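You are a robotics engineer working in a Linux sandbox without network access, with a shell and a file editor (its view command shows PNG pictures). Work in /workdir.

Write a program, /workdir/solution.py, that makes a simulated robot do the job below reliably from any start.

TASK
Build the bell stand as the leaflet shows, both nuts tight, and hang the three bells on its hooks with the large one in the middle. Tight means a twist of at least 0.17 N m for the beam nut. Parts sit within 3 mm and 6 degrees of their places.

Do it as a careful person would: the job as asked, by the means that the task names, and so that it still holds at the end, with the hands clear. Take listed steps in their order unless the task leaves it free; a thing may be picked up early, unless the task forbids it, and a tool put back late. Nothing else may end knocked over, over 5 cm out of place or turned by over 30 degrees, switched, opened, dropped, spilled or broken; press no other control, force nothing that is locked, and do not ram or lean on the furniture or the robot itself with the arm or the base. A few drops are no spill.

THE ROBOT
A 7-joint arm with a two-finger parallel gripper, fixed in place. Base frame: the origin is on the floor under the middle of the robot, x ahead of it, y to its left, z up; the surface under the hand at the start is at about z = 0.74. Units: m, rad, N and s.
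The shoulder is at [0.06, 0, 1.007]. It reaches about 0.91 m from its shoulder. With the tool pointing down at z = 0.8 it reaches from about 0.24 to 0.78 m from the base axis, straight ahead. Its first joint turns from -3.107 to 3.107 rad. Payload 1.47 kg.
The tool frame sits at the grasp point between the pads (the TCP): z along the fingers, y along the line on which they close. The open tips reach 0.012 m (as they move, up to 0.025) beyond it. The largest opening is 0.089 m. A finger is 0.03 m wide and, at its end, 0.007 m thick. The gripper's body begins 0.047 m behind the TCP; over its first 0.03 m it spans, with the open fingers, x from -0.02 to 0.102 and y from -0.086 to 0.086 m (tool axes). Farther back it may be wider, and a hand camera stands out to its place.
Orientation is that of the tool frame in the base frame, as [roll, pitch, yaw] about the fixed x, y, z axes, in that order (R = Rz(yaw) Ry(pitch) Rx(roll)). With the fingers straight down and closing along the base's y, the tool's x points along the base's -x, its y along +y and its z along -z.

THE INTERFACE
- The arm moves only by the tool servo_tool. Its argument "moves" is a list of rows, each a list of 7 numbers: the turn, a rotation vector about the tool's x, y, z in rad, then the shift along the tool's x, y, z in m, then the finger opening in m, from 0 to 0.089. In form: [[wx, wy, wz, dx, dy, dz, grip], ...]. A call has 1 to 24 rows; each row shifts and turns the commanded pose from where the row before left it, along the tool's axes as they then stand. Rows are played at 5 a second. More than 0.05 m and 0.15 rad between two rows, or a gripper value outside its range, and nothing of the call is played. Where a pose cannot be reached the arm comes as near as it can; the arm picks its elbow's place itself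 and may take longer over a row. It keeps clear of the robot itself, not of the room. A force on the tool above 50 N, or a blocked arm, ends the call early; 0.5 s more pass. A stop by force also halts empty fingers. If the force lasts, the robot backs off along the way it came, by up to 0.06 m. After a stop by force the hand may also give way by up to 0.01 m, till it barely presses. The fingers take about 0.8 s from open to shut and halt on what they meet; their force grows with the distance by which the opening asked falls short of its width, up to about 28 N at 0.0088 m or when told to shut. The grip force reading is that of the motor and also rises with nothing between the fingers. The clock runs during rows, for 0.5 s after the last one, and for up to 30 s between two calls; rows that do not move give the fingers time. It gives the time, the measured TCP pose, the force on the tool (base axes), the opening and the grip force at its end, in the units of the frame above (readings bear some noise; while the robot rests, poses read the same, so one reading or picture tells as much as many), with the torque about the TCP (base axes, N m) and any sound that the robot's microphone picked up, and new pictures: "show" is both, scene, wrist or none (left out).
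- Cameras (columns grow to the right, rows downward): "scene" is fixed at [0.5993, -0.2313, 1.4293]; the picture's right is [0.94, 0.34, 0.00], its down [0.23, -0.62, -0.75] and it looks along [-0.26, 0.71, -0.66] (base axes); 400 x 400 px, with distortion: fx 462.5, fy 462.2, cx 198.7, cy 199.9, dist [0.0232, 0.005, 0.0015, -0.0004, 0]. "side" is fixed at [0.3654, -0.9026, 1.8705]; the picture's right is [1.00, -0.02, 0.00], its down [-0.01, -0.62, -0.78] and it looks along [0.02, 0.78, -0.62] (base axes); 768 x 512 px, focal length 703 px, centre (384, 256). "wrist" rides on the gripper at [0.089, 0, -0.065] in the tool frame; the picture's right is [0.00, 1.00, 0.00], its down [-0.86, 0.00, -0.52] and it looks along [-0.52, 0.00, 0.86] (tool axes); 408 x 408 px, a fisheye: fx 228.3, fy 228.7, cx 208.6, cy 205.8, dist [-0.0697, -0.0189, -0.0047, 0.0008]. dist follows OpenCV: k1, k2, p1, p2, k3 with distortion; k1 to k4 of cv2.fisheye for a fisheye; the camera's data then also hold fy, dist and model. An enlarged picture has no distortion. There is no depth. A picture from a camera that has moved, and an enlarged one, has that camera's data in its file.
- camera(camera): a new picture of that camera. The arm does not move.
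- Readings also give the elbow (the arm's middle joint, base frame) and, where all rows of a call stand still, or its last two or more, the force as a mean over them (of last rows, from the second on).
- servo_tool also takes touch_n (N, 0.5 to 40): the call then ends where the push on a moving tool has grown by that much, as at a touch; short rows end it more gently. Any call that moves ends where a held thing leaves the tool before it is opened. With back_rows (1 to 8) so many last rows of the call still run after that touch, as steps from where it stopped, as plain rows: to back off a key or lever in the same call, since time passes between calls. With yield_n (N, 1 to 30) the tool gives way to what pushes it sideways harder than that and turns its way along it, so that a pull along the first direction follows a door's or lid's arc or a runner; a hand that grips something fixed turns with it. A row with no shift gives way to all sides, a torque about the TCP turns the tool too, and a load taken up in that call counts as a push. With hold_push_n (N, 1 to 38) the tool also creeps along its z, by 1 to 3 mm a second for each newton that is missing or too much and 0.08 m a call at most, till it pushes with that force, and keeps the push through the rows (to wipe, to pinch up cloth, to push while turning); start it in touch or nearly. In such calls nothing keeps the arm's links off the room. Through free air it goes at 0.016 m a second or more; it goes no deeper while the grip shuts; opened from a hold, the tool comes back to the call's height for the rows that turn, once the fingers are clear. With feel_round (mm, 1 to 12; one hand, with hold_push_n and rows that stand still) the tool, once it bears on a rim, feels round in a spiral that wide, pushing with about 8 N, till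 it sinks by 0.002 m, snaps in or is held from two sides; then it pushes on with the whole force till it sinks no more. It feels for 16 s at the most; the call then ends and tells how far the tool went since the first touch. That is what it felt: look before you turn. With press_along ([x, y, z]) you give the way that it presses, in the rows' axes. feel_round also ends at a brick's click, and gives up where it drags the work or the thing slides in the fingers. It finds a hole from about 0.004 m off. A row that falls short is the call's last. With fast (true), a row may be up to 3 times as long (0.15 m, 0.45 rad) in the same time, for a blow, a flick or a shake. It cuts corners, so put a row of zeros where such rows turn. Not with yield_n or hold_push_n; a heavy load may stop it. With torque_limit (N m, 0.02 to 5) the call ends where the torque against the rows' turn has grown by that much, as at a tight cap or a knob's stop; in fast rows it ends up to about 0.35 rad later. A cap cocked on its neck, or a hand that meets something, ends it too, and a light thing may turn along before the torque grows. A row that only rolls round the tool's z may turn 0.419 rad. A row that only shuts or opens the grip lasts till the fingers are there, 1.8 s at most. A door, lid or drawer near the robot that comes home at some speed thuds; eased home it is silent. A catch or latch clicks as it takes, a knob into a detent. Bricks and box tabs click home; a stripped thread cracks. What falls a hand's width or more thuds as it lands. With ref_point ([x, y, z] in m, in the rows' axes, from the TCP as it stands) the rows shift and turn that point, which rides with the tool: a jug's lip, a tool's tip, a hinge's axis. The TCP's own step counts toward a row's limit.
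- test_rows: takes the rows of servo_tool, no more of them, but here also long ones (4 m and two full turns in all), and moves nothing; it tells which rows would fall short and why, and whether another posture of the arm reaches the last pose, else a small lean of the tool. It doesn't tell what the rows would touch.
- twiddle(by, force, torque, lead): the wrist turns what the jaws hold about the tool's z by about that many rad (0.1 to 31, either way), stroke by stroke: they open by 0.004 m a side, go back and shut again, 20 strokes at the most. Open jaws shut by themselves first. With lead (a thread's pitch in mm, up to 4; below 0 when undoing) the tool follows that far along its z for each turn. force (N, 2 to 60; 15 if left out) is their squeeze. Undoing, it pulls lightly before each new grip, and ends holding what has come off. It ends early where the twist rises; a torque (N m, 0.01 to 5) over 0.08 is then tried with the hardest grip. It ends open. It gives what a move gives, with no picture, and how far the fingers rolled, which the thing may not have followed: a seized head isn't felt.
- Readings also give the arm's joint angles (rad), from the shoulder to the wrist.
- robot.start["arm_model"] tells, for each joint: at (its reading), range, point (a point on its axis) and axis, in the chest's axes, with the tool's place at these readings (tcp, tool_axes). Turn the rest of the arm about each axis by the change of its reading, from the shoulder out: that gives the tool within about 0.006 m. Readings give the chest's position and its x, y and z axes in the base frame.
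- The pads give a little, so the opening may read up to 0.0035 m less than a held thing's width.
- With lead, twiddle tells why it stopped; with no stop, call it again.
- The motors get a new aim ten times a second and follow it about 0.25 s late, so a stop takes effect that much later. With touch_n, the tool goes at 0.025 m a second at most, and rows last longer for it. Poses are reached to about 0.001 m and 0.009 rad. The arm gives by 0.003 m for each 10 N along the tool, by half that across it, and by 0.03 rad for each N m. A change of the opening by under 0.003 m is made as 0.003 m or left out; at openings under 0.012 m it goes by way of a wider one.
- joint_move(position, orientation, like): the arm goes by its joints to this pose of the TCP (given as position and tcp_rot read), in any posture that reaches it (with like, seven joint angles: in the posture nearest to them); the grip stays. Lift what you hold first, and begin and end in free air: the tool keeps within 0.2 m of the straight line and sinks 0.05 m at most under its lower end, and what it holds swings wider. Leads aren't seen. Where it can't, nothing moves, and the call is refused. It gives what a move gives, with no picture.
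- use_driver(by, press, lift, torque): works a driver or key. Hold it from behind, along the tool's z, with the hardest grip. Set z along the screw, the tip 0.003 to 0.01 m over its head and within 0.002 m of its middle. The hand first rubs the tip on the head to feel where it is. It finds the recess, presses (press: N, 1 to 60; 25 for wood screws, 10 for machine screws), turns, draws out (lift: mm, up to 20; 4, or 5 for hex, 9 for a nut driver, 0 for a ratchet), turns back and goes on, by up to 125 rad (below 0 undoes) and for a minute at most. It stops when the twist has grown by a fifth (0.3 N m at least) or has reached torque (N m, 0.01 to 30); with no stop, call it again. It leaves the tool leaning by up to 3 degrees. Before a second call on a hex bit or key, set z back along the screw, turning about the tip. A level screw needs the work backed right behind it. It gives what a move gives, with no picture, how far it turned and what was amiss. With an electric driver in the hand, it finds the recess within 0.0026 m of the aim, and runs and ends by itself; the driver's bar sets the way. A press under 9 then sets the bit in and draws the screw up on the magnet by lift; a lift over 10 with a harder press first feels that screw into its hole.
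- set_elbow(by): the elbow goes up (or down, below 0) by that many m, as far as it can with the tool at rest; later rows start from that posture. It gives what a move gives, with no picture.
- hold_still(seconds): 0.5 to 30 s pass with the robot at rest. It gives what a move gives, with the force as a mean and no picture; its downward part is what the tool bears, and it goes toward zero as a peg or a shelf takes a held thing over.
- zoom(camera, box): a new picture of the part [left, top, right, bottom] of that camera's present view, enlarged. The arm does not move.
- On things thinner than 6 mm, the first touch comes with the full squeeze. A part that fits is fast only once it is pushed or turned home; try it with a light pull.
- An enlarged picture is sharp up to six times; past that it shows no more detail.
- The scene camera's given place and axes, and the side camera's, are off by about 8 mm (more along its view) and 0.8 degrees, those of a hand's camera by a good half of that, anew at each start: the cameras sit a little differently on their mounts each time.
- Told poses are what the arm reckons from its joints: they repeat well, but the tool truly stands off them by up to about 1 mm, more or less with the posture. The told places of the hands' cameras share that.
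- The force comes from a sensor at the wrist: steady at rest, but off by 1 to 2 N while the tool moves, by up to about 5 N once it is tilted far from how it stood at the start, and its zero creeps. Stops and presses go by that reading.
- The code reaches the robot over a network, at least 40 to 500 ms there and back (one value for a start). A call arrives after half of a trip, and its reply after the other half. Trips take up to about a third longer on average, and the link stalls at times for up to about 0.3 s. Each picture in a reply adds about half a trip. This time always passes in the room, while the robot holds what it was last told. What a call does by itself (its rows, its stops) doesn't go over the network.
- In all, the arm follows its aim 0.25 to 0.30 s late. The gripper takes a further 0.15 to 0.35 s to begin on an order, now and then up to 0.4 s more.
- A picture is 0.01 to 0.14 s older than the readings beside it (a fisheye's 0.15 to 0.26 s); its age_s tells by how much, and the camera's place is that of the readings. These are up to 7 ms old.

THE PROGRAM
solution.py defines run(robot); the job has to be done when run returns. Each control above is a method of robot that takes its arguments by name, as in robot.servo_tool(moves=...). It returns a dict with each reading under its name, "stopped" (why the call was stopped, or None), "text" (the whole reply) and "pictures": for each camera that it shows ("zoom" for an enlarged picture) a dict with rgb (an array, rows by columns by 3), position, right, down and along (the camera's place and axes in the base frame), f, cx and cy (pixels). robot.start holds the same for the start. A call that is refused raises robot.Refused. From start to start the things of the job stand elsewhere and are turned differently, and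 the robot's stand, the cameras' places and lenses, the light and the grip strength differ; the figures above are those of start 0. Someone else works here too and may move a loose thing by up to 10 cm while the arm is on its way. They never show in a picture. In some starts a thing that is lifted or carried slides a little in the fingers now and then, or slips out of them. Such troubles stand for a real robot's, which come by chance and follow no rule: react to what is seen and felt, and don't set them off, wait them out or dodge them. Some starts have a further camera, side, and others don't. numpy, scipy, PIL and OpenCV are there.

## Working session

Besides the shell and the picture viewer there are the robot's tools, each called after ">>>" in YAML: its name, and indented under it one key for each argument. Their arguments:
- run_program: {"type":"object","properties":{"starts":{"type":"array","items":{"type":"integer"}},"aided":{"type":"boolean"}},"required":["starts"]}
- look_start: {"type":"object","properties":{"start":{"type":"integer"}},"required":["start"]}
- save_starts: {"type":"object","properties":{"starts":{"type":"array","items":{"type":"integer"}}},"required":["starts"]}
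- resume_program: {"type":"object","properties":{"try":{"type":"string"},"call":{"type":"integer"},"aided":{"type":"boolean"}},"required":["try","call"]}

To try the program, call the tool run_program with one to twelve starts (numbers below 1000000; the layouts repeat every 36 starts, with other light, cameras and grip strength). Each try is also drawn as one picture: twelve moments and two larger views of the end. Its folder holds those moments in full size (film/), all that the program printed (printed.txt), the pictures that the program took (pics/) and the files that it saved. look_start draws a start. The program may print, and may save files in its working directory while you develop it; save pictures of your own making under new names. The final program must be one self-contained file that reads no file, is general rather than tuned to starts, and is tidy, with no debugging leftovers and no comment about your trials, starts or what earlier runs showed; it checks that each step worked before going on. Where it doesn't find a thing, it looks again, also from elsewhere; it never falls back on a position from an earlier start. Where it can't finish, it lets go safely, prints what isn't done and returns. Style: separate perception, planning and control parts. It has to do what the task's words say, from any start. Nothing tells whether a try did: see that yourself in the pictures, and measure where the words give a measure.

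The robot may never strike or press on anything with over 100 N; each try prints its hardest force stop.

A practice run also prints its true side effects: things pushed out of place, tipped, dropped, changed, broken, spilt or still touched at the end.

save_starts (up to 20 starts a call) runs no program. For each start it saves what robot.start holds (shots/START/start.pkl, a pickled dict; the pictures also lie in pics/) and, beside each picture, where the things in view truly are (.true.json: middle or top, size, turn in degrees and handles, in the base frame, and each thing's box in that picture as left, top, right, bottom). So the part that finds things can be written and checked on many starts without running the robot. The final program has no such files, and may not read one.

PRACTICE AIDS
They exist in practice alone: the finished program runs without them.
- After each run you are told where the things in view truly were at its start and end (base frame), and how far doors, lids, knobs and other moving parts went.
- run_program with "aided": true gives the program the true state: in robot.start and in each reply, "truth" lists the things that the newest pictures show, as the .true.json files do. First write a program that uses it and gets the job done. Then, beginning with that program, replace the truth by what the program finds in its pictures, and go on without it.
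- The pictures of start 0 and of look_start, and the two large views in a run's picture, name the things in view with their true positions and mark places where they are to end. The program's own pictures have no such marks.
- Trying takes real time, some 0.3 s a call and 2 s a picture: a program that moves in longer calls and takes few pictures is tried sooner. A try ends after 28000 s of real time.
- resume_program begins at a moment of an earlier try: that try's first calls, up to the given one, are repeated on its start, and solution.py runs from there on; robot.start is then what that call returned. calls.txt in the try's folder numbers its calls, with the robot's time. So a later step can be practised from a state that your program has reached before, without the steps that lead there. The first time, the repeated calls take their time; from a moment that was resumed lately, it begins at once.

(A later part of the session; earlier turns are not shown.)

```bash
cd /workdir && sed -n 1,330p src/40_planning.py
```

```text
# ======================================================================================
# Planning
# ======================================================================================

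Grasp = namedtuple("Grasp", "grip width opening cost drag")  # grip: the part in the tool frame
Move = namedtuple("Move", "grasp goal seat cost")  # with no seat, the goal is on the table
Nudge = namedtuple("Nudge", "tool way pressing")  # where the shut fingers start, and how they go on

BACK_OFF = shift(-0.07 * Z)  # from a grasp to where the hand comes in from and leaves to
LIFT = shift(0.02 * Z)
TRAVEL_ROOM = 15 * MM
CAMERA = np.array([0.089, 0, -0.065])
SAFE_TIP = {"pillar": 0, "beam": 36, "nut": 12, "small bell": 24, "large bell": 24}  # degrees; it rights itself
NUT_OPENING = 39 * MM
NUT_GRIP = shift((fingertip(25 * MM) + 2.5 * MM) * Z) @ spin(np.pi * Y)  # upright, on the tool's axis


def in_steps(postures):
    """The postures after the first, with more between them where a joint has far to go."""
    longest = np.array([1.2, 1, 1, 1, 1.6, 1.6, 2.4])
    return [posture for a, b in zip(postures, postures[1:])
            for posture in np.linspace(a, b, int((np.abs(b - a) / longest).max()) + 2)[1:]]


def box_gap(points, boxes):
    """The least distance between points and boxes, up to 5 cm."""
    points = points[((points > boxes.min((0, 1)) - 0.05) & (points < boxes.max((0, 1)) + 0.05)).all(1)]
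    outside = np.maximum(boxes[:, 0] - points[:, None], points[:, None] - boxes[:, 1]).clip(0)
    return np.sqrt((outside ** 2).sum(2).min(initial=0.05 ** 2))


def table_room(tools, opening, table):
    """For each tool pose, the room to spare between the hand and the table."""
    heights = tools[:, 2, :3] @ hand_points(opening)[:128].T + tools[:, 2, 3:] - table
    return np.minimum(heights[:, :16].min(1) - 1 * MM, heights[:, 96:].min(1) - 5 * MM)


MAP_CELL, MAP_HALF = 5 * MM, 220
MAP = np.moveaxis(np.mgrid[-MAP_HALF:MAP_HALF + 1, -MAP_HALF:MAP_HALF + 1, :1][..., 0], 0, -1) * MAP_CELL


def map_cells(points):
    """The indices of points in a map of the table."""
    cells = np.round(points[..., :2] / MAP_CELL).astype(int).clip(-MAP_HALF, MAP_HALF) + MAP_HALF
    return cells[..., 0], cells[..., 1]


class Room:
    """How much room the robot and its load have, beyond the least gap that each thing needs."""

    def __init__(self, scene, arm, without=None):
        self.arm, self.table, self.leaflet = arm, scene.table, leaflet_solid(scene.leaflet)
        self.leaflet_pose, self.wall, self.ground = scene.leaflet, inverse(scene.wall)[0], scene.ground
        self.stand, self.loose = (
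            cKDTree(np.vstack([part.points for part in group if part is not without] + [-Z]))
            for group in (scene.stand(), scene.loose()))

    def heights(self):
        """A map of how high things stand over the table."""
        local = apply(inverse(self.leaflet_pose), MAP)
        under = (np.abs(local[..., 1]) < LEAFLET_WIDTH / 2) & (local[..., 0] < LEAFLET_DEPTH)
        heights = under * np.clip(local[..., 0] / LEAFLET_LEAN, 0, 1) * LEAFLET_HEIGHT
        points = np.vstack([self.stand.data, self.loose.data])
        np.maximum.at(heights, map_cells(points), points[:, 2] - self.table)
        return np.where(MAP @ self.wall[:3] + self.wall[3] > 0, 1.0, heights)

    def inland(self):
        """A map of how far the table is known to reach round each point."""
        return 0.02 - self.ground.distance(MAP + self.table * Z)

    def free_map(self):
        free = (self.inland > 0) & (self.heights < 1 * MM)
        inside, outside = (cv2.distanceTransform(np.uint8(mask), cv2.DIST_L2, 5) for mask in (free, ~free))
        return (inside - outside) * MAP_CELL

    def free_round(self, points):
        """How far the bare table reaches round each point; below 0, how far off it is."""
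        return self.free_map[map_cells(points)]

    def fixtures(self, points, radii=0.0):
        to_wall = -(points @ self.wall[:3] + self.wall[3])
        return (np.minimum(self.leaflet.distance(points), to_wall) - radii).min() - 6 * MM

    def for_load(self, points, seating=False):
        trees = [self.loose] if seating else [self.loose, self.stand]
        gap = min(tree.query(points, distance_upper_bound=0.05)[0].min() for tree in trees)
        return min(gap - 4 * MM, self.fixtures(points))

    def along(self, tools, joints, opening, load=None, seating=False, least=0.0):
        """The least room at some tool poses. The load is points in the tool frame."""
        room = table_room(tools, opening, self.table).min()
        if room < least:
            return room
        room, boxes = 0.03, hand_boxes(opening)
        spheres, radii = self.arm.links(joints)
        for tool, centres in zip(tools, spheres):
            room = min(room, self.fixtures(apply(tool, hand_points(opening))),
                       self.fixtures(centres, radii), (centres[:, 2] - radii).min() - self.table)
            for tree, gap in ((self.stand, 1 * MM), (self.loose, 3 * MM)):
                room = min(room, box_gap(apply(inverse(tool), tree.data), boxes) - gap,
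                           (tree.query(centres, distance_upper_bound=0.12)[0] - radii).min() - gap)
            if load is not None:
                room = min(room, self.for_load(apply(tool, load), seating))
            if room < least:
                break
        return room

    def through(self, stops, opening, load=None, seating=False):
        """The least room on straight ways through some tool poses; below 0 if out of reach."""
        tools = np.array(list(straight_way(stops, 15 * MM, 0.12)))
        joints, strain = self.arm.solve(tools)
        if not np.isfinite(strain).all() or np.abs(np.diff(joints, axis=0)).max(initial=0) > 0.5:
            return -1.0
        return self.along(tools, joints, opening, load, seating)


def pad_on(point, bearing, lean, width, depth, aside=0.0):
    """The tool with a point between its pads, so deep behind their tips and aside along x."""
    return hand_pose(point, bearing, lean) @ shift([-aside, 0, depth - fingertip(width)])


def standing_grasps(part):
    """(tool, width, cost, drag) for a part that stands on its foot."""
    kind, yaw = part.kind, azimuth(part.pose[:3, 0])
    all_round, both_ways = np.arange(0, 360, 15) * DEG, (yaw, yaw + np.pi)
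    if kind == "pillar":
        head = apply(part.pose, 0.101 * Z)
        for bearing, lean in itertools.product(all_round, np.array([0, 15, 30, 45]) * DEG):
            yield pad_on(head, bearing, lean, 19 * MM, 25 * MM), 19 * MM, 2 * lean, False
    elif kind == "nut":
        for bearing in all_round:
            yield hand_pose(part.pose[:3, 3], bearing) @ shift(-NUT_GRIP[:3, 3]), 25 * MM, 0, False
        for bearing, lean in itertools.product(all_round, np.array([25, 45]) * DEG):
            tool = hand_pose(part.pose[:3, 3], bearing, lean)
            yield rest_tips(tool, 25 * MM, part.bottom), 25 * MM, 2, False
    elif kind in BELLS:
        ring, depth = apply(part.pose, RING_HEIGHT[kind] * Z), (14 if kind == BELLS[0] else 10) * MM
        for bearing, lean in itertools.product(both_ways, np.array([-20, -10, 10, 20, 35]) * DEG):
            tool = pad_on(ring, bearing + np.pi / 2, lean, 26 * MM, depth, 2 * MM * np.sign(lean))
            yield tool, 26 * MM, 2 * abs(lean), False
    elif kind == "beam":
        for bearing, lean in itertools.product(both_ways, np.array([0, 15, 30, 45, 55]) * DEG):
            tool = rest_tips(hand_pose(part.pose[:3, 3], bearing, lean), 4 * MM, part.pose[2, 3] + 10.5 * MM)
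            yield tool, 4 * MM, 3 * lean, False
            for x in (-85 * MM, 85 * MM):
                tool = hand_pose(apply(part.pose, x * X), bearing, lean)
                yield rest_tips(tool, 18 * MM, part.bottom), 18 * MM, 1 + lean, True
            for x in (-HOOK_SPACING, 0, HOOK_SPACING):
                tool = hand_pose(apply(part.pose, [x, -35 * MM, 0]), bearing + np.pi / 2, lean)
                yield rest_tips(tool, 5 * MM, part.bottom), 5 * MM, 2 + lean + 10 * abs(x), True


def rest_tips(tool, width, floor):
    """Shift a tool so that its pads are over where its TCP was, their tips just above a floor."""
    tips = np.array([(x, 0, fingertip(width)) for x in (-15 * MM, 15 * MM)]) @ tool[:3, :3].T
    low = tips[tips[:, 2].argmin()]
    anchor = tips.mean(0) + min(1, 2.5 * np.hypot(*tool[:2, 2])) * (low - tips.mean(0))
    return shift([-anchor[0], -anchor[1], floor + 1.5 * MM - tool[2, 3] - low[2]]) @ tool


def between_pads(points, tool, width, rim=0.0):
    """The tool's y of those points that the pads would close on, leaving out a rim of the pads."""
    x, y, z = apply(inverse(tool), points).T
    return y[(np.abs(x) < 15 * MM - rim) & (np.abs(y) < OPEN / 2) & (z < fingertip(width) - rim)]


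WAISTS = {"pillar": [(0, 45, 21), (0, 68, 19), (0, 22, 21), (0, 95, 19)],  # y, z and width
          "beam": [(-22, 3, 5)], "nut": [(0, 11, 25)],
          "small bell": [(0, 18, 29)], "large bell": [(0, 22, 38)]}


def lying_grasps(part):
    """(tool, width, cost, drag) for a part on its side: across a waist or a hook, or end to end."""
    axis, points = part.pose[:3, 2], part.points
    toward_foot = azimuth(-axis)
    for rank, (y, z, width) in enumerate(np.array(WAISTS[part.kind]) * MM):
        waist, tip = apply(part.pose, [0, y, z]), fingertip(width)
        floor = max(part.bottom, waist[2] - width / 2 - 3 * MM)
        for way, lean in itertools.product((0, np.pi), np.array([-30, -15, 0, 15, 30, 45, 60]) * DEG):
            tool = rest_tips(hand_pose(waist, toward_foot + way, lean), width, floor)
            corners = apply(inverse(part.pose) @ tool, [(x * MM, 0, tip) for x in (-15, 15)])
            if tool[:3, 2] @ axis < -0.1 and part.kind != "beam":  # keep the fingertips off its foot
                tool = shift(max(2 * MM - corners[:, 2].min(), 0) * unit(axis * (1, 1, 0))) @ tool
            for along in np.outer([0, 3, 6, 9], MM * unit(axis * (1, 1, 0))):  # and off its flare
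                moved = shift(along) @ tool
                if (apply(inverse(moved), [waist, waist + 5.5 * MM * axis])[:, 2].min() < tip - 2 * MM
                        and np.ptp(between_pads(points, moved, width, -1 * MM)) < width + 4 * MM):
                    yield moved, width + 2 * MM * along.any(), 1.5 * rank + abs(lean), False
                    break
    if part.kind == "nut":
        for way, skew, lean in itertools.product((-90, 90), (0, -20, 20), (0, 20, 35, 50)):
            tool = hand_pose(part.centre, toward_foot + (way + skew) * DEG, lean * DEG)
            yield rest_tips(tool, 34 * MM, part.bottom), 34 * MM, 2 + (lean + 4 * abs(skew)) * DEG, True


def rough_grasps(part):
    """(tool, width, cost, drag) round the middle of a part from any side, to get it into the open."""
    points, leans = part.points, np.array([-32, -18, 0, 20, 40, 55, 68]) * DEG
    middle = apply(part.pose, part.shape.points.mean(0))
    for bearing, lean, rise in itertools.product(np.arange(0, 360, 15) * DEG, leans, (0, 12 * MM)):
        tool = hand_pose(middle + 4 * MM * np.sin(lean) * heading(bearing), bearing, lean)
        lowered = rest_tips(tool, 0.03, part.bottom + rise)
        whole, inner = (between_pads(points, lowered, 0.03, rim) for rim in (0, 3 * MM))
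        if len(inner) and np.ptp(inner) > (width := np.ptp(whole)) - 2 * MM and width < 0.07:
            tool = rest_tips(tool @ shift((whole.min() + width / 2) * Y), width, part.bottom + rise)
            yield from ((tool, width, 60 * width + abs(lean) + drag, drag) for drag in (False, True))


def pushes(part, way):
    """Nudges with a fingertip behind a part, the hand upright, leaning or on its side."""
    points, ahead, boxes = part.points[::3], unit(way), hand_boxes(0.0)
    middle, tips = points.mean(0), box_corners(boxes[[0, 5]]).reshape(-1, 3)
    tips = tips[tips[:, 2] > fingertip(0) - 1 * MM]
    attitudes = [spin(lean * DEG * Y) for lean in (0, -30, 30, 60)]
    attitudes += [spin(lean * DEG * Y) @ spin(roll * DEG * Z) for lean in (35, 55) for roll in (90, -90)]
    for turn, attitude, rise in itertools.product(range(0, 360, 30), attitudes, (0, 12 * MM)):
        tool = hand_pose(middle, azimuth(way) + turn * DEG) @ attitude
        corners = apply(tool, tips)
        lowest = corners[corners[:, 2] < corners[:, 2].min() + 1 * MM].mean(0)
        tool = shift([*(middle - lowest)[:2], part.bottom + rise + 3 * MM - lowest[2]]) @ tool
        swept = apply(inverse(tool), points + np.arange(60, 0, -3)[:, None, None] * MM * ahead)
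        gaps = np.maximum(boxes[[0, 5], 0].min(0) - swept, swept - boxes[[1, 6], 1].max(0)).max(2).min(1)
        behind = 60 * MM - 3 * MM * np.argmax(gaps < 3 * MM) + 3 * MM
        tool = shift(-behind * ahead) @ tool
        if gaps.min() < -2 * MM and box_gap(apply(inverse(tool), points), boxes) > 2 * MM:
            yield Nudge(tool, way + 3 * MM * ahead, False)


def rolls(part, way):
    """Nudges that roll a lying part under the fingertips, which it crosses at half their speed."""
    distance, axis = np.linalg.norm(way), part.pose[:3, 2]
    if part.upright or distance > 0.021 or abs(axis @ way) > 0.1 * distance:
        return
    for along, turn in itertools.product(np.array([0, -0.3, 0.3]) * part.shape.radius, (0, np.pi)):
        tool = hand_pose(part.centre + along * axis - (distance - 11 * MM) * unit(way), azimuth(way) + turn)
        under = np.abs(apply(inverse(tool), part.points)[:, :2]) < (15 * MM, 7 * MM)
        tool[2, 3] = part.points[under.all(1), 2].max(initial=0) + fingertip(0)
        yield Nudge(tool, 2 * way, True)


class Planner:
    """Finds the moves that bring a part to its seat, and ways for the arm between them."""

    def __init__(self, scene, arm):
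        self.scene, self.arm = scene, arm
        self.attempt = None  # the tool pose that is being tried
        self.shunned = deque(maxlen=8)  # the latest of those that led nowhere
        self.random = np.random.default_rng(0)

    def shun_attempt(self):
        if self.attempt is not None:
            self.shunned.append(self.attempt)
        self.attempt = None

    def solve(self, tools):
        """Postures and costs for tool poses. One failure makes a pose dearer, two rule it out."""
        postures, strains = self.arm.solve(tools)
        failures = [sum(near(shunned, tool, 0.02, 20 * DEG) for shunned in self.shunned) for tool in tools]
        return postures, strains + np.take([0, 1.5, np.inf], np.array(failures, int), mode="clip")

    def next_move(self, parts, seats, joints):
        """The part to take next and the first move of its shortest route to a seat, or None."""
        for count in (1, 2, 3):
            found = []
            for part in parts:
                room = Room(self.scene, self.arm, part)
                grasps = self.grasps(part, joints)
                fitting = [seat for seat in seats if seat.kind == part.kind]
                move = self.route(part, grasps, fitting, count, room)
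                if move:
                    found.append((part, move))
            if found:
                return min(found, key=lambda entry: entry[1].cost)
        for part in parts:
            grasps = self.grasps(part, joints) + self.grasps(part, joints, rough_grasps)
            if move := self.route(part, grasps, [], 3, Room(self.scene, self.arm, part)):
                return part, move
        return None

    def onward(self, grasp, seats, direct):
        """The best move for the held part as it lies in the hand; if not direct, to the table."""
        part, room = self.scene.held, Room(self.scene, self.arm)
        for count, ahead in [(1, seats)] * direct + [(2, seats), (3, seats), (2, []), (3, [])]:
            move = self.route(part, [grasp], ahead, count, room)
            if move:
                return move
        raise Trouble(f"no place was found for the {part.kind}")

    def grasps(self, part, joints=None, family=None):
        """The grasps on a part that are in reach, the easiest first."""
        options = list((family or (standing_grasps if part.upright else lying_grasps))(part))
        postures, strains = self.solve([option[0] for option in options])
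        if joints is not None:
            strains += 0.4 * np.abs(postures - joints).max(1)
        grasps = [Grasp(inverse(tool) @ part.pose, width, round(width + 14 * MM, 3), cost + strain, drag)
                  for (tool, width, cost, drag), strain in zip(options, strains) if strain < np.inf]
        return sorted(grasps, key=lambda grasp: grasp.cost)

    def route(self, part, grasps, seats, count, room, wanted=4):
        """The first move of a route of so many moves to one of the seats, or None."""
        moves, looks_ahead = [], 60 if wanted > 1 else 6
        for grasp in grasps:
            if len(moves) == wanted or looks_ahead <= 0 or any(move.cost < grasp.cost for move in moves):
                break
            if count == 1:
                options = self.seat_moves(part, grasp, seats, room)
                if not options:
                    continue
            elif (rest := self.rest_for(part, grasp, count == 2, not seats)) is None:
                continue
            spare = 0.03 if part is self.scene.held else self.pick_room(part, grasp, room)
            if spare < 0:
                continue
            for move in (options if count == 1 else self.table_moves(part, grasp, rest, room))[:30]:
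                least = min(spare, self.place_room(part, move, room))
                if least < 0:
                    continue
                cost = move.cost + 1.5 * max(1 - least / (12 * MM), 0)
                if count > 1 and seats:
                    there, looks_ahead = Part(part.kind, self.at_rest(move.goal)), looks_ahead - 1
                    later = self.route(there, self.grasps(there), seats, count - 1, room, 1)
                    if later is None and looks_ahead > 0:
                        continue
                    if later is None:
                        break
                    cost += later.cost
                moves.append(move._replace(cost=cost))
```

```bash
cd /workdir && sed -n 330,600p src/40_planning.py; cat src/90_dev.py
```

```text
                moves.append(move._replace(cost=cost))
                break
        return min(moves, key=lambda move: move.cost, default=None)

    def at_rest(self, pose):
        """Where a part settles that is let go on the table."""
        if pose[2, 2] < np.cos(40 * DEG):
            return pose
        return frame(tipped(pose, 0)[:3, :3], [*pose[:2, 3], self.scene.table])

    def ranked(self, grasp, goals, seats, costs):
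        """Moves to those goals that are in reach, the cheapest first."""
        costs = grasp.cost + np.array(costs) + self.solve(np.array(goals) @ inverse(grasp.grip))[1]
        return [Move(grasp, goals[k], seats[k], costs[k]) for k in np.argsort(costs) if costs[k] < np.inf]

    def seat_moves(self, part, grasp, seats, room):
        """Moves to the seats, in each way that the part fits them."""
        coaxial = (grasp.grip[2, 2] < -np.cos(4 * DEG) and np.linalg.norm(grasp.grip[:2, 3]) < 3 * MM
                   and grasp.width > 23 * MM)
        from_above, by_crest = grasp.grip[2, 2] < -np.cos(52 * DEG), abs(grasp.grip[1, 1]) > 0.9
        suits = {"nut": coaxial, "pillar": from_above, "beam": by_crest}.get(part.kind, True)
        if grasp.drag or not suits or not seats:
            return []
        turns = np.arange(0, 360, 15 if part.kind in ("pillar", "nut") else 180) * DEG
        options = [(self.scene.seat_pose(seat) @ spin(turn * Z), seat) for seat in seats for turn in turns]
        goals, seats = zip(*options)
        costs = [self.hook_cost(goal, room) if part.kind == "beam" else 0.0 for goal in goals]
        return self.ranked(grasp, goals, seats, costs)

    def hook_cost(self, beam, room):
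        """How hard it will be to get at the hooks of a beam that is put on this way round."""
        stops = [hand_pose(apply(beam, ring + x * X), azimuth(beam[:3, 1]) + way, lean)
                 for x in (-HOOK_SPACING, HOOK_SPACING) for way, lean in ((0, 0.2), (np.pi, -0.2))
                 for ring in RING_PATH[[0, -1]]]
        strains = self.arm.solve(stops)[1]
        cramped = [room.fixtures(apply(stop, hand_points(0.04))) < 0.02 for stop in stops]
        worst = (strains + 3 * np.array(cramped)).reshape(2, 2, 2).max(2).min(1).max()
        return 2 * min(worst, 10) + 0.5 * (beam[:3, 1] @ self.scene.leaflet[:3, 0] < 0)

    def rest_for(self, part, grasp, stand_up, anyhow):
        """The pose over the origin in which a grasp can set a part down, or None.

        If that has to be done anyhow, it may stay askew or be let go a little above the table.
        """
        if grasp.drag:
            tips = [part.tip] if part.upright or not stand_up else []
        elif stand_up or part.upright:
            tips = np.arange(0, SAFE_TIP[part.kind] + 1, 12) * DEG
        else:
            tips = [part.shape.tips[1]] + [part.tip] * anyhow
        for tip in tips:
            rest = Part(part.kind, tipped(part.pose, tip))
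            pose = shift([*-rest.centre[:2], self.scene.table - rest.bottom]) @ rest.pose
            lack = -table_room((pose @ inverse(grasp.grip))[None], grasp.opening, self.scene.table)[0]
            if lack < 0.03 * anyhow:
                return shift(max(lack + 0.1 * MM, 0) * Z) @ pose
        return None

    def table_moves(self, part, grasp, rest, room):
        """Moves that set a part down on the bare table: for each turn, to a few spots."""
        steps = np.arange(-14, 15) * 0.025
        spots = part.centre * (1, 1, 0) + np.array(list(itertools.product(steps, steps, [0])))
        spots = spots[room.free_round(spots) > 0.02]
        reach = np.linalg.norm((spots - self.arm.shoulder)[:, :2], axis=1)
        spot_costs = (np.linalg.norm((spots - part.centre)[:, :2], axis=1) * (8 if grasp.drag else 3)
                      + 15 * np.maximum(np.abs(reach - 0.53) - 0.11, 0))
        rested = Part(part.kind, rest)
        askew = min(abs(rested.tip - tip) for tip in part.shape.tips[:2])
        rest_cost = (askew > 2 * DEG) * (1 + 2 * askew) + 100 * (rested.bottom - self.scene.table)
        goals, costs = [], []
        for turn in (np.arange(-60, 61, 15) if grasp.drag else np.arange(-180, 180, 30)) * DEG:
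            turned = spin(turn * Z) @ rest
            free = room.free_round(spots[:, None] + apply(turned, part.shape.points[::12])).min(1)
            total = np.where(free > 0.014, spot_costs + 2.5 * np.maximum(1 - free / 0.07, 0), np.inf)
            for _ in range(4):
                if total.min(initial=np.inf) < np.inf:
                    best = total.argmin()
                    goals.append(shift(spots[best]) @ turned)
                    costs.append(total[best] + rest_cost + 0.15 * abs(turn))
                    total += 1.5 * (np.linalg.norm(spots - spots[best], axis=1) < 0.1)
                    total[best] = np.inf
        return self.ranked(grasp, goals, [None] * len(goals), costs) if goals else []

    def pick_room(self, part, grasp, room):
        """The least room while the hand comes in to a grasp and lifts the part."""
        if box_gap(apply(grasp.grip, part.shape.points), hand_boxes(grasp.opening)) < 1 * MM:
            return -1.0
        tool = part.pose @ inverse(grasp.grip)
        return room.through([tool @ BACK_OFF, tool] + ([] if grasp.drag else [LIFT @ tool]), grasp.opening)

    def way_to_goal(self, part, move):
        """The tool's poses on the last stretch of a move."""
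        tool = move.goal @ inverse(move.grasp.grip)
        if move.grasp.drag:
            start = shift(1 * MM * Z) @ part.pose @ inverse(move.grasp.grip)
            return [start, shift((start[2, 3] - tool[2, 3]) * Z) @ tool, tool]
        if move.seat:
            return [shift(offset) @ tool for offset in self.scene.way_in(move.seat)]
        return [LIFT @ tool, tool]

    def place_room(self, part, move, room):
        """The least room while the part goes to its goal and the hand leaves it."""
        grasp, stops = move.grasp, self.way_to_goal(part, move)
        load = apply(grasp.grip, part.shape.points[::3])
        width, least = round(grasp.width, 3), np.inf
        if grasp.drag:  # the part may touch something where it starts
            share = min(0.03 / (np.linalg.norm(stops[1][:3, 3] - stops[0][:3, 3]) + 1e-6), 1)
            start, stops[0] = stops[0], blend(*stops[:2], share)
            least = room.through([start, stops[0]], width)
        least = min(least, room.through(stops, width, load, move.seat is not None))
        if least >= 0:
            least = min(least, room.through([stops[-1], stops[-1] @ BACK_OFF], grasp.opening))
        return least

    def nudge(self, part):
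        """How the shut fingers can bring a part further into the open, or None."""
        room, options = Room(self.scene, self.arm, part), []
        points = part.points[::3] + 5 * MM * Z
        least, before = min(room.for_load(points), 0) - 1 * MM, room.free_round(points).mean()
        for way in map(heading, azimuth(part.pose[:3, 2]) + np.arange(0, 360, 30) * DEG):
            for distance in np.arange(1, 10) * 10 * MM:
                if room.for_load(points + distance * way) < least:
                    break
                gain = min(room.free_round(points + distance * way).mean(), 0.08) - before
                options += [(gain - 0.1 * distance, distance * way)] * bool(gain > 2 * MM)
        for _, way in sorted(options, key=lambda option: -option[0]):
            nudges = [*pushes(part, way), *rolls(part, way)]
            ends = [shift(share * nudge.way) @ nudge.tool for share in (0, 1) for nudge in nudges]
            postures, strains = self.solve(ends) if nudges else ([], np.zeros(0))
            costs = strains.reshape(2, -1).sum(0)
            for k in np.argsort(costs)[:np.isfinite(costs).sum()]:
                stops = np.array(ends[k::len(nudges)])
                if (room.along(stops, postures[k::len(nudges)], 0.0) > 0
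                        and room.through([stops[0] @ BACK_OFF, *stops], 0.0) > 0):
                    return nudges[k]
        return None

    def nut_grasp(self, nut, joints):
        """The tool's pose round a nut that is on its rod."""
        room = Room(self.scene, self.arm, nut)
        for grasp in self.grasps(nut, joints):
            if grasp.grip[2, 2] < -np.cos(2 * DEG) and self.pick_room(nut, grasp, room) > -2 * MM:
                return nut.pose @ inverse(grasp.grip)
        raise Trouble(f"the {nut.seat.name} is out of reach")

    def viewpoints(self, point, distance, joints):
        """Poses high over the table from which the camera looks at a point, the nearest first."""
        scene, room = self.scene, Room(self.scene, self.arm)
        sight = spin(-22 * DEG * Y)[:3, 2]
        tools = np.array([hand_pose(point, bearing * DEG, lean * DEG) @ shift(-distance * sight - CAMERA)
                          for bearing in range(0, 360, 30) for lean in (-12, 5, 22, 40)])
        sights = tools[:, :3, :3] @ sight
        too_low = np.clip(0.15 - table_room(tools, OPEN, scene.table), 0, None)
        tools[:, :3, 3] += sights * (too_low / sights[:, 2])[:, None]
        postures, strains = self.arm.solve(tools)
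        costs = strains + np.abs(postures - joints).max(1)
        return [tools[k] for k in np.argsort(costs) if costs[k] < np.inf
                and room.along(tools[[k]], postures[[k]], OPEN, self.load()) >= TRAVEL_ROOM
                and not room.leaflet.hides(apply(tools[k], CAMERA), point[None])[0]]

    def load(self):
        scene = self.scene
        return apply(scene.grip, scene.held.shape.points[::3]) if scene.held else None

    def low_way(self, start, goal, opening):
        """Tool poses that carry the load low over the table and well inside its edge, or None.

        The hand has made its turn before the last third of the way, where it may have to rise.
        """
        scene, room, load = self.scene, Room(self.scene, self.arm), self.load()
        (first, last), strains = self.arm.solve([start, goal])
        if not np.isfinite(strains).all():
            return None
        shares = np.linspace(0, 1, 40)
        tools = self.arm.forward(first + np.outer(np.minimum(1.5 * shares, 1), last - first))[0]
        centre = apply(scene.grip, scene.held.shape.centre)
        tools[:, :3, 3] = -tools[:, :3, :3] @ centre
        cloud = np.array([apply(tool, np.vstack([load, hand_points(opening)])) for tool in tools])
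        foot = cloud[:, :len(load), 2].min(1)
        wrists = tools[:, :3, 3] - 0.22 * tools[:, :3, 2] - self.arm.shoulder
        relief = cv2.dilate(1.07 * room.heights, cv2.getStructuringElement(cv2.MORPH_ELLIPSE, (7, 7)))
        a, b = apply(start, centre), apply(goal, centre)

        def course(vias):
            route = np.column_stack([np.interp(3 * shares, range(4), [a[k], *vias[:, k], b[k]])
                                     for k in range(3)])
            needs = (relief[map_cells(cloud + route[:, None])] - cloud[..., 2]).max(1)
            route[:, 2] = scene.table + 12 * MM + maximum_filter1d(needs, 3)
            return np.vstack([a, route, b])

        def risk(vias):
            route = course(vias)
            steps, route = np.linalg.norm(np.diff(route, axis=0), axis=1) + 1 * MM, route[1:-1]
            fall = route[:, 2] + foot - scene.table
            edge = np.clip(1 - room.inland[map_cells(route)] / 0.1, 0, None)
            cramped = np.clip(1 - room.free_round(route) / 0.05, 0, None)
            beyond = np.clip(np.abs(np.linalg.norm(route + wrists, axis=1) - 0.49) - 0.19, 0, None)
            return (steps[1:] + steps[:-1]) @ (1 + fall / 0.02 * (1 + 2 * edge + cramped) + 200 * beyond)

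        random, vias, options = np.random.default_rng(0), np.linspace(a, b, 4)[1:3], []
        for spread in (0.0, 0.12, 0.06, 0.03):
            tries = vias + spread * random.normal(size=(100 if spread else 1, 2, 3))
            vias = min([vias, *tries], key=risk)
            options.insert(0, vias)
        for vias in options:
            stops = [start]
            for point, tool in zip(course(vias)[1:-1], tools):
                if not near(stops[-1], shift(point) @ tool, 12 * MM, 0.07):
                    stops.append(shift(point) @ tool)
            stops.append(goal)
            if min(room.through(stops[:2], opening), room.through(stops[1:], opening, load)) > -1 * MM:
                return stops[1:]
        return None

    def escapes(self, joints):
        """Chains of postures that lead from one up and away from the table."""
        tool = self.arm.forward(joints[None])[0][0]
        inward, raised = unit((self.arm.shoulder - tool[:3, 3]) * (1, 1, 0)), []
        for rise in (0.06, 0.12, 0.18):
            postures, strains = self.arm.solve([shift(rise * (Z + slope * inward)) @ tool
                                                for slope in (0, 0.4, 0.8, -0.4)])
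            raised += list(postures[strains < np.inf][:1])
        home = self.arm.home_near(joints)
        chains = [[]] + [[posture] for posture in raised] + [[(joints + home) / 2], [home]]
        return chains + [[posture, home] for posture in raised[-1:]]

    def wriggle(self, joints, is_clear):
        """A chain of postures out of a tight place, by the highest of some random steps that is clear."""
        random, arm, chain = self.random, self.arm, [joints]
        while len(chain) < 8 and not is_clear([chain[-1], arm.home_near(joints)]):
            steps = random.normal(size=(60, 7)) * random.uniform(0.03, 0.25, (60, 1)) * (arm.HIGH > 1)
            tries = np.clip(chain[-1] + steps, arm.LOW, arm.HIGH)
            tries = tries[np.argsort(-table_room(arm.forward(tries)[0], OPEN, self.scene.table))]
            chain.append(next((posture for posture in tries if is_clear([chain[-1], posture])), chain[-1]))
        return chain + [arm.home_near(joints)]

    def path(self, joints, tool, opening):
        """The postures through which joint moves take the tool clear to a pose."""
        postures, strains = self.arm.solve([tool])
        if strains[0] == np.inf:
            raise NoWay("a pose is out of reach")
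        room, load, goal = Room(self.scene, self.arm), self.load(), postures[0]

        def room_at(postures, least=-1.0):
            tools = self.arm.forward(postures)[0]
            sinks = tools[:, 2, 3].min() < tools[[0, -1], 2, 3].min() - 0.03
            return -1.0 if sinks else room.along(tools, postures, opening, load, least=least)

        @functools.lru_cache(None)
        def room_between(a, b):
            count = int(np.abs(np.subtract(a, b)) @ (30, 35, 15, 25, 12, 12, 6)) + 2
            return room_at(np.linspace(a, b, count), min(most, 0))

        def is_clear(stops, need=3 * MM):
            return all(room_between(tuple(a), tuple(b)) >= min(need, most) for a, b in zip(stops, stops[1:]))

        most = min(room_at(joints[None]), room_at(goal[None])) - 2 * MM
        options = sorted(([joints, *out, *back[::-1], goal]
                          for out, back in itertools.product(self.escapes(joints), self.escapes(goal))),
                         key=lambda stops: np.abs(np.diff(stops, axis=0)).sum() + len(stops))
        for need, stops in itertools.product([TRAVEL_ROOM, 8 * MM, 3 * MM], options):
            if is_clear(stops, need):
                return in_steps(stops)
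        stops = self.wriggle(joints, is_clear) + self.wriggle(goal, is_clear)[::-1]
        if not is_clear(stops):
            raise NoWay("no clear path was found")
        return in_steps(stops)


# ---------------------------------------------------------------- development only
import os, pickle, time, traceback, glob
np.set_printoptions(suppress=True, linewidth=200, precision=4)
class DEV: fits=[]; calls=0; truth={}; job=None; n=0; log=None; clock=0; pics=0
def dlog(*a):
    DEV.log.write(f'[{DEV.calls} {DEV.clock:.0f}s] '+' '.join(str(x) for x in a)+'\n'); DEV.log.flush()
class Spy:
    def __init__(s, robot): s.r=robot; s.start=robot.start; s.Refused=robot.Refused
    def __getattr__(s, name):
        def f(**k):
            DEV.calls+=1
            try: r=getattr(s.r,name)(**k)
            except s.r.Refused as e: dlog('REFUSED',name,e); raise
            for t in r.get('truth') or []: DEV.truth.setdefault(t['name'],[]); 
            if r.get('truth'): DEV.last=r['truth']
            if 'position' in r:
                DEV.clock=r['clock']
                extra=[l for l in r['text'].split('\n') if l.split(':')[0] not in ('clock','position','tcp_rot','contact_force','torque','gripper_width','grasp_force','joint angles','elbow','chest position','chest axes','mean force',"joints allow a turn about the tool's z of",'truth')]
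                if name!='hold_still' or extra or DEV.job.scene.held:
                    dlog(' ',name,len(k.get('moves',[])) or '',{a:b for a,b in k.items() if a not in ('moves','position','orientation','like')} or '',r['position'],'F',r.get('mean force',r['contact_force']),'T',r['torque'],'w',r['gripper_width'],r['grasp_force'],'q',np.round(r['joint angles'],2).tolist() if name=='joint_move' or abs(r['joint angles'][2])>.3 else '',' | '.join(extra)[:400])
            else: DEV.pics+=1; DEV.pic=list(r['pictures'].values())[0] if r.get('pictures') else None
            return r
        return f
NAMES={'bell stand base':'base','hook beam':'beam','brass pillar':'pillar','beam nut':'nut'}
def versus(kind,pose):
    c=apply(pose,SHAPES[kind].centre-(kind=='base')*.006*Z); ts=[t for t in getattr(DEV,'last',[]) if NAMES.get(t['name'],t['name'])==kind]
    me=f"{c.round(4).tolist()} yaw {np.degrees(azimuth(pose[:3,0] if pose[2,2]>.7 else pose[:3,2])):.1f} tilt {np.degrees(np.arccos(min(1,pose[2,2]))):.1f}"
    if not ts: return me
    t=min(ts,key=lambda t:np.linalg.norm(t['centre']-c)); return me+f" ERR {((c-t['centre'])*1e3).round(1).tolist()} true yaw {t['yaw']} tilt {t['tilt']}"
def dsave(tag,view,parts,matches=()):
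    im=view.image[...,2::-1].clip(0,255).astype(np.uint8).copy()
    for p in parts:
        for u in outline(view,p.shape,p.pose)[1]: im[min(int(u[1]+.5),im.shape[0]-1),min(int(u[0]+.5),im.shape[1]-1)]=(255,160,0) if matches else (0,255,0)
    for m in matches:
        for u,o,w in zip(m.pixels-m.offsets[:,None]*m.normals,m.offsets/np.maximum(m.tolerance,1e-6),m.weights):
            im[int(u[1]+.5),int(u[0]+.5)]=(0,255,0) if abs(o)<1 and w>.08 else (0,0,255)
    cv2.putText(im,f'{DEV.calls} {tag}',(3,14),0,.5,(0,255,255)); cv2.imwrite(f'dbg/{DEV.calls:04d}_{tag.replace(" ","")}.jpg',im,[1,93])
def state(job):
    sc=job.scene
    return dict(parts=[(p.kind,p.pose,tuple(p.seat) if p.seat else None) for p in sc.parts],tight=[p.tight for p in sc.parts],move=job.move and (tuple(job.move.grasp),job.move.goal,job.move.seat and tuple(job.move.seat)),way_out=job.way_out,last_seen=dict(sc.last_seen),examined=[p.examined for p in sc.parts],held=sc.parts.index(sc.held) if sc.held in sc.parts else None,grip=sc.grip,table=sc.table,leaflet=sc.leaflet,wall=sc.wall,ground=None if sc.ground is None else sc.ground.__dict__,error=job.eyes.camera.error.copy(),tint=job.eyes.camera.tint,aim=job.hand.order,offsets=job.arm.offsets.copy(),opening=job.hand.opening,calls=DEV.calls,position=job.hand.reading['position'],clock=DEV.clock,joints=job.hand.joints,width=job.hand.width)
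def restore(scene,camera,s):
    scene.parts=[Part(k,p) for k,p,_ in s['parts']]
    for p,x in zip(scene.parts,s['parts']): p.seat=Seat(*x[2]) if x[2] else None
    for p,t in zip(scene.parts,s.get('tight',[])): p.tight=t
    for p,t in zip(scene.parts,s.get('examined',[])): p.examined=t
    scene.held=None if s['held'] is None else scene.parts[s['held']]
    scene.grip,scene.table,scene.leaflet,scene.wall=s['grip'],s['table'],s['leaflet'],s['wall']
    if s['ground']: scene.ground=Solid.__new__(Solid); scene.ground.__dict__.update(s['ground'])
    camera.error,camera.tint=s['error'],s['tint']; camera.arm.offsets=s.get('offsets',np.zeros(7))
def patch(owner,name):
    def deco(f):
        g=globals()[name] if owner is None else getattr(owner,name)
        h=lambda *a,**k:f(g,*a,**k)
        if owner is None: globals()[name]=h
        else: setattr(owner,name,h)
    return deco
def install():
    @patch(Eyes,'view')
    def _(g,self,*a,**k):
        v=g(self,*a,**k); DEV.view=v
        if v is not None: pickle.dump((DEV.pic,v.opening,state(DEV.job),getattr(DEV,'last',None)),open(f'dbg/{DEV.calls:04d}.pkl','wb'))
        return v
    @patch(None,'fit_pose')
    def _(g,sc,shape,prior,search):
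        DEV.fit=g(sc,shape,prior,search); DEV.fits.append(DEV.fit); return DEV.fit
    @patch(None,'identify')
    def _(g,sc,point,kinds,*a):
        p=g(sc,point,kinds,*a); dsave('id '+(p.kind if p else 'none'),sc.view,[p] if p else [])
        dlog('identify',point.round(3),p and (p.kind,versus(p.kind,p.pose),np.round(support([match_edges(sc,p.shape,p.pose,3)]),2))); return p
    @patch(Eyes,'fit')
    def _(g,self,part,*a,**k):
        was=part.pose; DEV.fits=[]; r=g(self,part,*a,**k)
        if DEV.view is not None:
            pose,m=next((f for f in DEV.fits if f[0] is r),DEV.fits[0]); dsave('fit '+part.kind+(' BAD' if r is None else ''),DEV.view,[Part(part.kind,pose,part.shape)],m)
            if part is self.scene.held: was=DEV.view.tool@self.scene.grip; d=DEV.view.tool[:3,:3].T
            else: d=np.eye(3)
            dlog('fit',part.kind,'held' if part is self.scene.held else '','BAD' if r is None else '',np.round(support(m),2),[round(float(support(f[1])[0]),2) for f in DEV.fits] if len(DEV.fits)>1 else '','moved',(d@(pose[:3,3]-was[:3,3])*1e3).round(1),np.degrees(d@turn_between(was,pose)).round(1),versus(part.kind,pose))
        return r
    @patch(Eyes,'scan')
    def _(g,self,*a,**k):
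        was=list(self.scene.parts); views=[]; ov=self.view
        self.view=lambda *a,**k:(views.append(ov(*a,**k)),views[-1])[1]
        t=time.process_time(); r=g(self,*a,**k); del self.view
        dsave('scan',views[0],self.scene.parts); dlog('scan gone',[(p.kind,p.centre.round(3)) for p in was if p not in self.scene.parts],'missing',self.scene.missing(),f'{time.process_time()-t:.1f}s'); return r
    @patch(Eyes,'calibrate')
    def _(g,self,views):
        r=g(self,views); b=self.scene.first('base')
        for k,v in enumerate(views): dsave(f'cal{k}',v,[b],[match_edges(Scenery(v,self.scene,[]),b.shape,b.pose,3)])
        dlog('calibrated',r,(self.camera.error*1e3).round(1),(self.camera.arm.offsets[1:6]*1e3).round(1),round(self.scene.table,4),versus('base',b.pose),[np.round(support([match_edges(Scenery(v,self.scene,[]),b.shape,b.pose,3)])[0],2).item() for v in views]); return r
    @patch(Planner,'next_move')
    def _(g,self,*a):
        t=time.process_time(); r=g(self,*a)
        if r is None: dlog('PLAN none',f'{time.process_time()-t:.1f}s'); return r
        part,m=r; lean=lambda t:round(np.degrees(np.arctan2(t[2,0],-t[2,2])))
        dlog('PLAN',part.kind,part.centre.round(3),'drag' if m.grasp.drag else '',round(m.grasp.width*1e3),'lean',lean(part.pose@inverse(m.grasp.grip)),'->',m.seat.name if m.seat else m.goal[:3,3].round(3),'lean',lean(m.goal@inverse(m.grasp.grip)),f'cost {m.cost:.1f} {time.process_time()-t:.1f}s'); return part,m
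    @patch(Job,'step')
    def _(g,self):
        seats=self.scene.open_seats(); pickle.dump(state(self),open(f'dbg/state_{DEV.calls:04d}.pkl','wb')); dlog('STEP','held' if self.scene.held else '',[s.name for s in seats])
        if STOP and seats and seats[0].kind==STOP: raise SystemExit
        return g(self)
    @patch(Planner,'onward')
    def _(g,self,*a):
        t=time.process_time(); m=g(self,*a); dlog('ONWARD',m.seat.name if m.seat else m.goal[:3,3].round(3),f'cost {m.cost:.1f} {time.process_time()-t:.1f}s'); return m
    @patch(Planner,'low_way')
    def _(g,self,a,*k):
        t=time.process_time(); r=g(self,a,*k); sc=self.scene
        dlog('LOW',r and [round((Part(sc.held.kind,x@sc.grip).points[:,2].min()-sc.table)*100) for x in r],f'{time.process_time()-t:.1f}s'); return r
    @patch(Eyes,'examine')
    def _(g,self,views,part,place,radius):
        t=time.process_time(); r=g(self,views,part,place,radius); b=self.scene.first('base').pose
        for k,v in enumerate(views[:2]):
            if v: dsave(f'ex{k} {part.kind}',v,[part] if r else [])
        dlog('EXAMINE',part.kind,radius,len(views),round(r,2),r and versus(part.kind,part.pose),'rel',(apply(inverse(b),part.centre)*1e3).round(),f'{time.process_time()-t:.1f}s')
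        if radius<.1 or r<.55: print(f'[{DEV.calls}] ex',part.kind,round(r,2),(apply(inverse(b),part.centre)*1e3).round().astype(int).tolist(),round(part.tip/DEG))
        return r
    @patch(Planner,'nudge')
    def _(g,self,part):
        t=time.process_time(); r=g(self,part); dlog('NUDGE',r and (r.tool[:3,3].round(3),r.way.round(3),r.pressing),f'{time.process_time()-t:.1f}s'); print('nudge',r and ((r.way*1e3).round().tolist(),r.pressing)); return r
    @patch(Job,'persist')
    def _(g,self,action,most):
        def act():
            try: return action()
            except Trouble: raise
            except Exception: dlog('BUG',traceback.format_exc()); print(traceback.format_exc()[-500:]); raise SystemExit
        return g(self,act,most)
    @patch(Job,'short_of_goal')
    def _(g,self):
        r=g(self); dlog('short',round(r*1e3,1)); return r
    @patch(Trouble,'__init__')
    def _(g,self,*a): dlog('raise',*a); g(self,*a)
import builtins
def print(*a): builtins.print(*((f'[{DEV.calls}]',a[0][9:70].replace('the arm stopped: ','')) if a[0].startswith('Setback') else a))
def run(robot):
    global MOST_SETBACKS; MOST_SETBACKS=8
    os.makedirs('dbg',exist_ok=True); DEV.log=open('log.txt','w'); install(); spy=Spy(robot)
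    if RESUME:
        now=robot.start; spy.start=pickle.load(open(f'/workdir/runs/{RESUME[0]}/dbg/start.pkl','rb')); DEV.calls=RESUME[1]
    pickle.dump(spy.start,open('dbg/start.pkl','wb')); job=DEV.job=Job(spy)
    if RESUME:
        s=pickle.load(open(f'/workdir/runs/{RESUME[0]}/dbg/state_{RESUME[1]:04d}.pkl','rb')); restore(job.scene,job.eyes.camera,s)
        job.hand.reading=robot.hold_still(seconds=0.5); DEV.calls+=1; job.hand.order,job.hand.opening=s['aim'],s['opening']; job.way_out=s.get('way_out',[]); job.scene.last_seen=s['last_seen'] if isinstance(s['last_seen'],dict) else {}
        if m:=s.get('move'): job.move=Move(Grasp(*m[0]),m[1],m[2] and Seat(*m[2]),0)
    try: (EXPERIMENT or Job.run)(job)
    except SystemExit: pass
    except Exception: print(traceback.format_exc()[-700:])
    pickle.dump(state(job),open(f'dbg/state_{DEV.calls:04d}.pkl','wb')); dlog('END',f'cpu {time.process_time():.0f}s pics {DEV.pics}')
```

```bash
cd /workdir && grep -n -B6 -A3 "blocked" runs/027_start50/log.txt | cut -c1-260 | head -120
```

```text
147-[147 273s]   servo_tool 5 {'touch_n': 12.0} [0.0177, 0.5719, 0.7919] F [0.3, 0.5, -0.9] T [-0.05, 0.04, -0.02] w 0.0243 23.9 q  
148-[148 274s]   hold_still  {'seconds': 0.5} [0.0176, 0.572, 0.7919] F [0.31, 0.35, -0.99] T [-0.03, 0.05, 0.0] w 0.0243 23.8 q  
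149-[149 274s] fit nut held  [  0.9 301.7]  moved [-0.5  0.2  1.7] [-0.2 -1.   0.4] [0.0251, 0.5802, 0.772] yaw -132.7 tilt 93.0 ERR [0.1, 0.2, -0.0] true yaw -133.0 tilt 93
150-[149 274s] ONWARD [0.275 0.63  0.74 ] cost 5.0 0.2s
151-[149 274s] LOW [1, 1, 1, 1, 2, 2, 2, 2, 2, 2, 2, 2, 1, 1, 1, 2, 2, 2, 1, 1, 1, 1, 1, 1, 1, 1, 1, 1, 2] 0.3s
152-[150 281s]   servo_tool 24  [0.0957, 0.5974, 0.7865] F [0.2, 0.3, -0.5] T [-0.03, 0.05, -0.04] w 0.0243 23.8 q  
153:[151 284s]   servo_tool 24  [0.1267, 0.6035, 0.7862] F [0.3, 0.3, -0.9] T [-0.03, 0.03, -0.05] w 0.0243 23.5 q  stops so far: 1 | stopped in row 9: the arm was blocked (arm near the robot's body); the commanded pose is now the measured one
154:[151 284s] raise the arm stopped: stopped in row 9: the arm was blocked (arm near the robot's body); the commanded pose is now the measured one
155-[152 285s]   hold_still  {'seconds': 0.5} [0.1267, 0.6035, 0.7863] F [0.35, 0.35, -0.78] T [-0.04, 0.03, -0.07] w 0.0243 23.7 q  stops so far: 1
156-[152 285s] STEP held ['first nut', 'second nut']
157-[153 285s] fit nut held  [  0.9 303. ]  moved [ 0.2  0.1 -0.1] [-0.1  0.4 -0.2] [0.1436, 0.6057, 0.771] yaw 113.4 tilt 65.8 ERR [-0.4, 0.7, -0.0] true yaw -141.0 tilt 66
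158-[153 285s] ONWARD [0.244 0.606 0.74 ] cost 4.1 0.1s
159-[153 285s] LOW [1, 2, 2, 1, 1, 1, 1, 1, 1, 1, 1, 1, 1, 1, 1, 2] 0.2s
160:[154 287s]   servo_tool 16  [0.1268, 0.6035, 0.786] F [0.2, 0.3, -0.8] T [-0.03, 0.04, -0.05] w 0.0243 24.1 q  stops so far: 2 | stopped in row 1: the arm was blocked (arm near the robot's body); the commanded pose is now the measured one
161:[154 287s] raise the arm stopped: stopped in row 1: the arm was blocked (arm near the robot's body); the commanded pose is now the measured one
162-[155 288s]   hold_still  {'seconds': 0.5} [0.1268, 0.6035, 0.7861] F [0.22, 0.3, -0.67] T [-0.03, 0.05, -0.05] w 0.0243 23.9 q  stops so far: 2
163-[155 288s] STEP held ['first nut', 'second nut']
164-[156 288s] fit nut held  [  0.89 303.  ]  moved [ 0.  0. -0.] [-0.1  0.  -0. ] [0.1435, 0.6057, 0.7708] yaw 113.5 tilt 65.8 ERR [-0.5, 0.7, -0.2] true yaw -141.0 tilt 66
165-[156 288s] ONWARD [0.244 0.606 0.74 ] cost 6.1 0.2s
166-[156 288s] LOW [1, 2, 2, 2, 1, 1, 1, 1, 1, 1, 1, 1, 1, 1, 1, 2] 0.2s
167:[157 290s]   servo_tool 16  [0.1268, 0.6035, 0.7858] F [0.3, 0.3, -0.9] T [-0.02, 0.03, -0.04] w 0.0243 23.2 q  stops so far: 3 | stopped in row 1: the arm was blocked (arm near the robot's body); the commanded pose is now the measured one
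168:[157 290s] raise the arm stopped: stopped in row 1: the arm was blocked (arm near the robot's body); the commanded pose is now the measured one
169-[158 291s]   hold_still  {'seconds': 0.5} [0.1269, 0.6035, 0.7859] F [0.2, 0.37, -0.75] T [-0.04, 0.02, -0.06] w 0.0243 23.4 q  stops so far: 3
170-[158 291s] STEP held ['first nut', 'second nut']
171-[159 291s] fit nut held  [  0.91 303.  ]  moved [ 0. -0.  0.] [-0.1  0.1  0.1] [0.1436, 0.6057, 0.7706] yaw 113.6 tilt 65.7 ERR [-0.4, 0.7, -0.4] true yaw -141.0 tilt 66
172-[159 291s] ONWARD [0.244 0.606 0.74 ] cost 5.6 0.2s
173-[159 291s] LOW [1, 2, 2, 1, 1, 1, 1, 1, 1, 1, 1, 1, 1, 1, 1, 2] 0.2s
174:[160 294s]   servo_tool 16  [0.1348, 0.6039, 0.786] F [0.4, 0.4, -0.8] T [-0.03, 0.05, -0.05] w 0.0243 23.4 q  stops so far: 4 | stopped in row 4: the arm was blocked (arm near the robot's body); the commanded pose is now the measured one
175:[160 294s] raise the arm stopped: stopped in row 4: the arm was blocked (arm near the robot's body); the commanded pose is now the measured one
176-[161 295s]   hold_still  {'seconds': 0.5} [0.1353, 0.6038, 0.7859] F [0.27, 0.44, -0.82] T [-0.02, 0.0, -0.05] w 0.0243 23.5 q  stops so far: 4
177-[161 295s] STEP held ['first nut', 'second nut']
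178-[162 295s] fit nut held  [  0.92 305.  ]  moved [-0.1  0.1 -0. ] [-0.1 -0.1 -0. ] [0.1528, 0.6056, 0.7712] yaw 107.4 tilt 58.5 ERR [-0.2, 0.6, 0.2] true yaw -146.0 tilt 58
179-[162 295s] ONWARD [0.253 0.631 0.74 ] cost 4.1 0.1s
180-[162 295s] LOW [2, 2, 1, 1, 1, 1, 1, 1, 1, 1, 1, 1, 1, 1, 1, 1, 2] 0.2s
181:[163 297s]   servo_tool 17  [0.1379, 0.6057, 0.7857] F [0.2, 0.5, -0.6] T [-0.04, 0.06, -0.07] w 0.0243 24.7 q  stops so far: 5 | stopped in row 3: the arm was blocked (arm near the robot's body); the commanded pose is now the measured one
182:[163 297s] raise the arm stopped: stopped in row 3: the arm was blocked (arm near the robot's body); the commanded pose is now the measured one
183-[164 298s]   hold_still  {'seconds': 0.5} [0.1379, 0.6056, 0.7857] F [0.23, 0.31, -0.74] T [-0.02, 0.01, -0.05] w 0.0243 23.9 q  stops so far: 5
184-[164 298s] STEP held ['first nut', 'second nut']
185-[165 298s] fit nut held  [  0.9 307. ]  moved [ 0.3  0.  -0.1] [-0.   0.4 -0.1] [0.1551, 0.6069, 0.7716] yaw 103.8 tilt 53.5 ERR [-0.9, 0.9, -0.4] true yaw -149.0 tilt 54
186-[165 298s] ONWARD [0.255 0.632 0.74 ] cost 4.3 0.2s
187-[165 298s] LOW [2, 1, 1, 1, 1, 1, 1, 1, 1, 1, 1, 1, 1, 1, 1, 2] 0.2s
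188:[166 301s]   servo_tool 16  [0.1585, 0.6096, 0.7854] F [0.0, 0.5, -0.7] T [-0.04, 0.01, -0.08] w 0.0243 24.0 q  stops so far: 6 | stopped in row 6: the arm was blocked (arm near the robot's body); the commanded pose is now the measured one
189:[166 301s] raise the arm stopped: stopped in row 6: the arm was blocked (arm near the robot's body); the commanded pose is now the measured one
190-[167 302s]   hold_still  {'seconds': 0.5} [0.1588, 0.6097, 0.7857] F [0.06, 0.46, -0.75] T [-0.05, 0.02, -0.09] w 0.0243 24.0 q  stops so far: 6
191-[167 302s] STEP held ['first nut', 'second nut']
192-[168 302s] fit nut held  [  0.9 304.7]  moved [-0.5 -0.1  0.4] [ 0.  -0.6  0.2] [0.1773, 0.6116, 0.7725] yaw 24.9 tilt 37.6 ERR [0.3, 0.6, -0.5] true yaw -155.0 tilt 38
--
196-[170 307s]   hold_still  {'seconds': 0.5} [0.1597, 0.6017, 0.7878] F [0.25, 0.14, -0.79] T [-0.02, 0.03, -0.02] w 0.0243 24.0 q [1.92, 0.69, -0.31, 1.92, -1.53, 0.79, 2.5] stops so far: 6
197-[171 307s] scan gone [] missing [] 0.1s
198-[172 307s] fit nut held  [  0.9 303. ]  moved [ 0.2  0.  -0.2] [-0. -0. -0.] [0.1772, 0.6114, 0.777] yaw 29.1 tilt 0.4 ERR [0.2, 0.4, -0.0] true yaw -150.0 tilt 0
199-[173 309s]   servo_tool 1  [0.1598, 0.6016, 0.7832] F [0.1, 0.3, -0.8] T [-0.02, 0.02, -0.05] w 0.0243 23.7 q [1.93, 0.7, -0.31, 1.91, -1.54, 0.79, 2.52] stops so far: 6
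200-[174 311s]   servo_tool 4 {'touch_n': 3.0} [0.1599, 0.6022, 0.7676] F [0.2, 0.3, -0.7] T [-0.02, 0.03, -0.04] w 0.0243 24.1 q  stops so far: 6
201-[175 313s]   servo_tool 3  [0.1599, 0.6021, 0.7678] F [0.24, 0.29, -0.19] T [-0.03, 0.05, -0.03] w 0.0387 0.0 q  stops so far: 6
202:[176 316s]   servo_tool 15 {'touch_n': 12.0} [0.1209, 0.5801, 0.7901] F [0.1, 0.3, 0.2] T [-0.02, 0.03, -0.04] w 0.0387 0.2 q  stops so far: 7 | stopped in row 12: the arm was blocked (arm near the robot's body); the commanded pose is now the measured one
203-[177 318s]   hold_still  {'seconds': 0.5} [0.1209, 0.5801, 0.7901] F [0.31, 0.29, 0.12] T [-0.03, 0.04, -0.04] w 0.0387 0.0 q  stops so far: 7
204-[178 318s] fit nut   [  0.93 422.2 ]  moved [-0.   0.6  0.2] [0. 0. 0.] [0.1776, 0.6126, 0.7568] yaw 29.1 tilt 0.0 ERR [0.6, 0.6, -0.2] true yaw -150.0 tilt 0
205-[178 318s] STEP  ['first nut', 'second nut']
```

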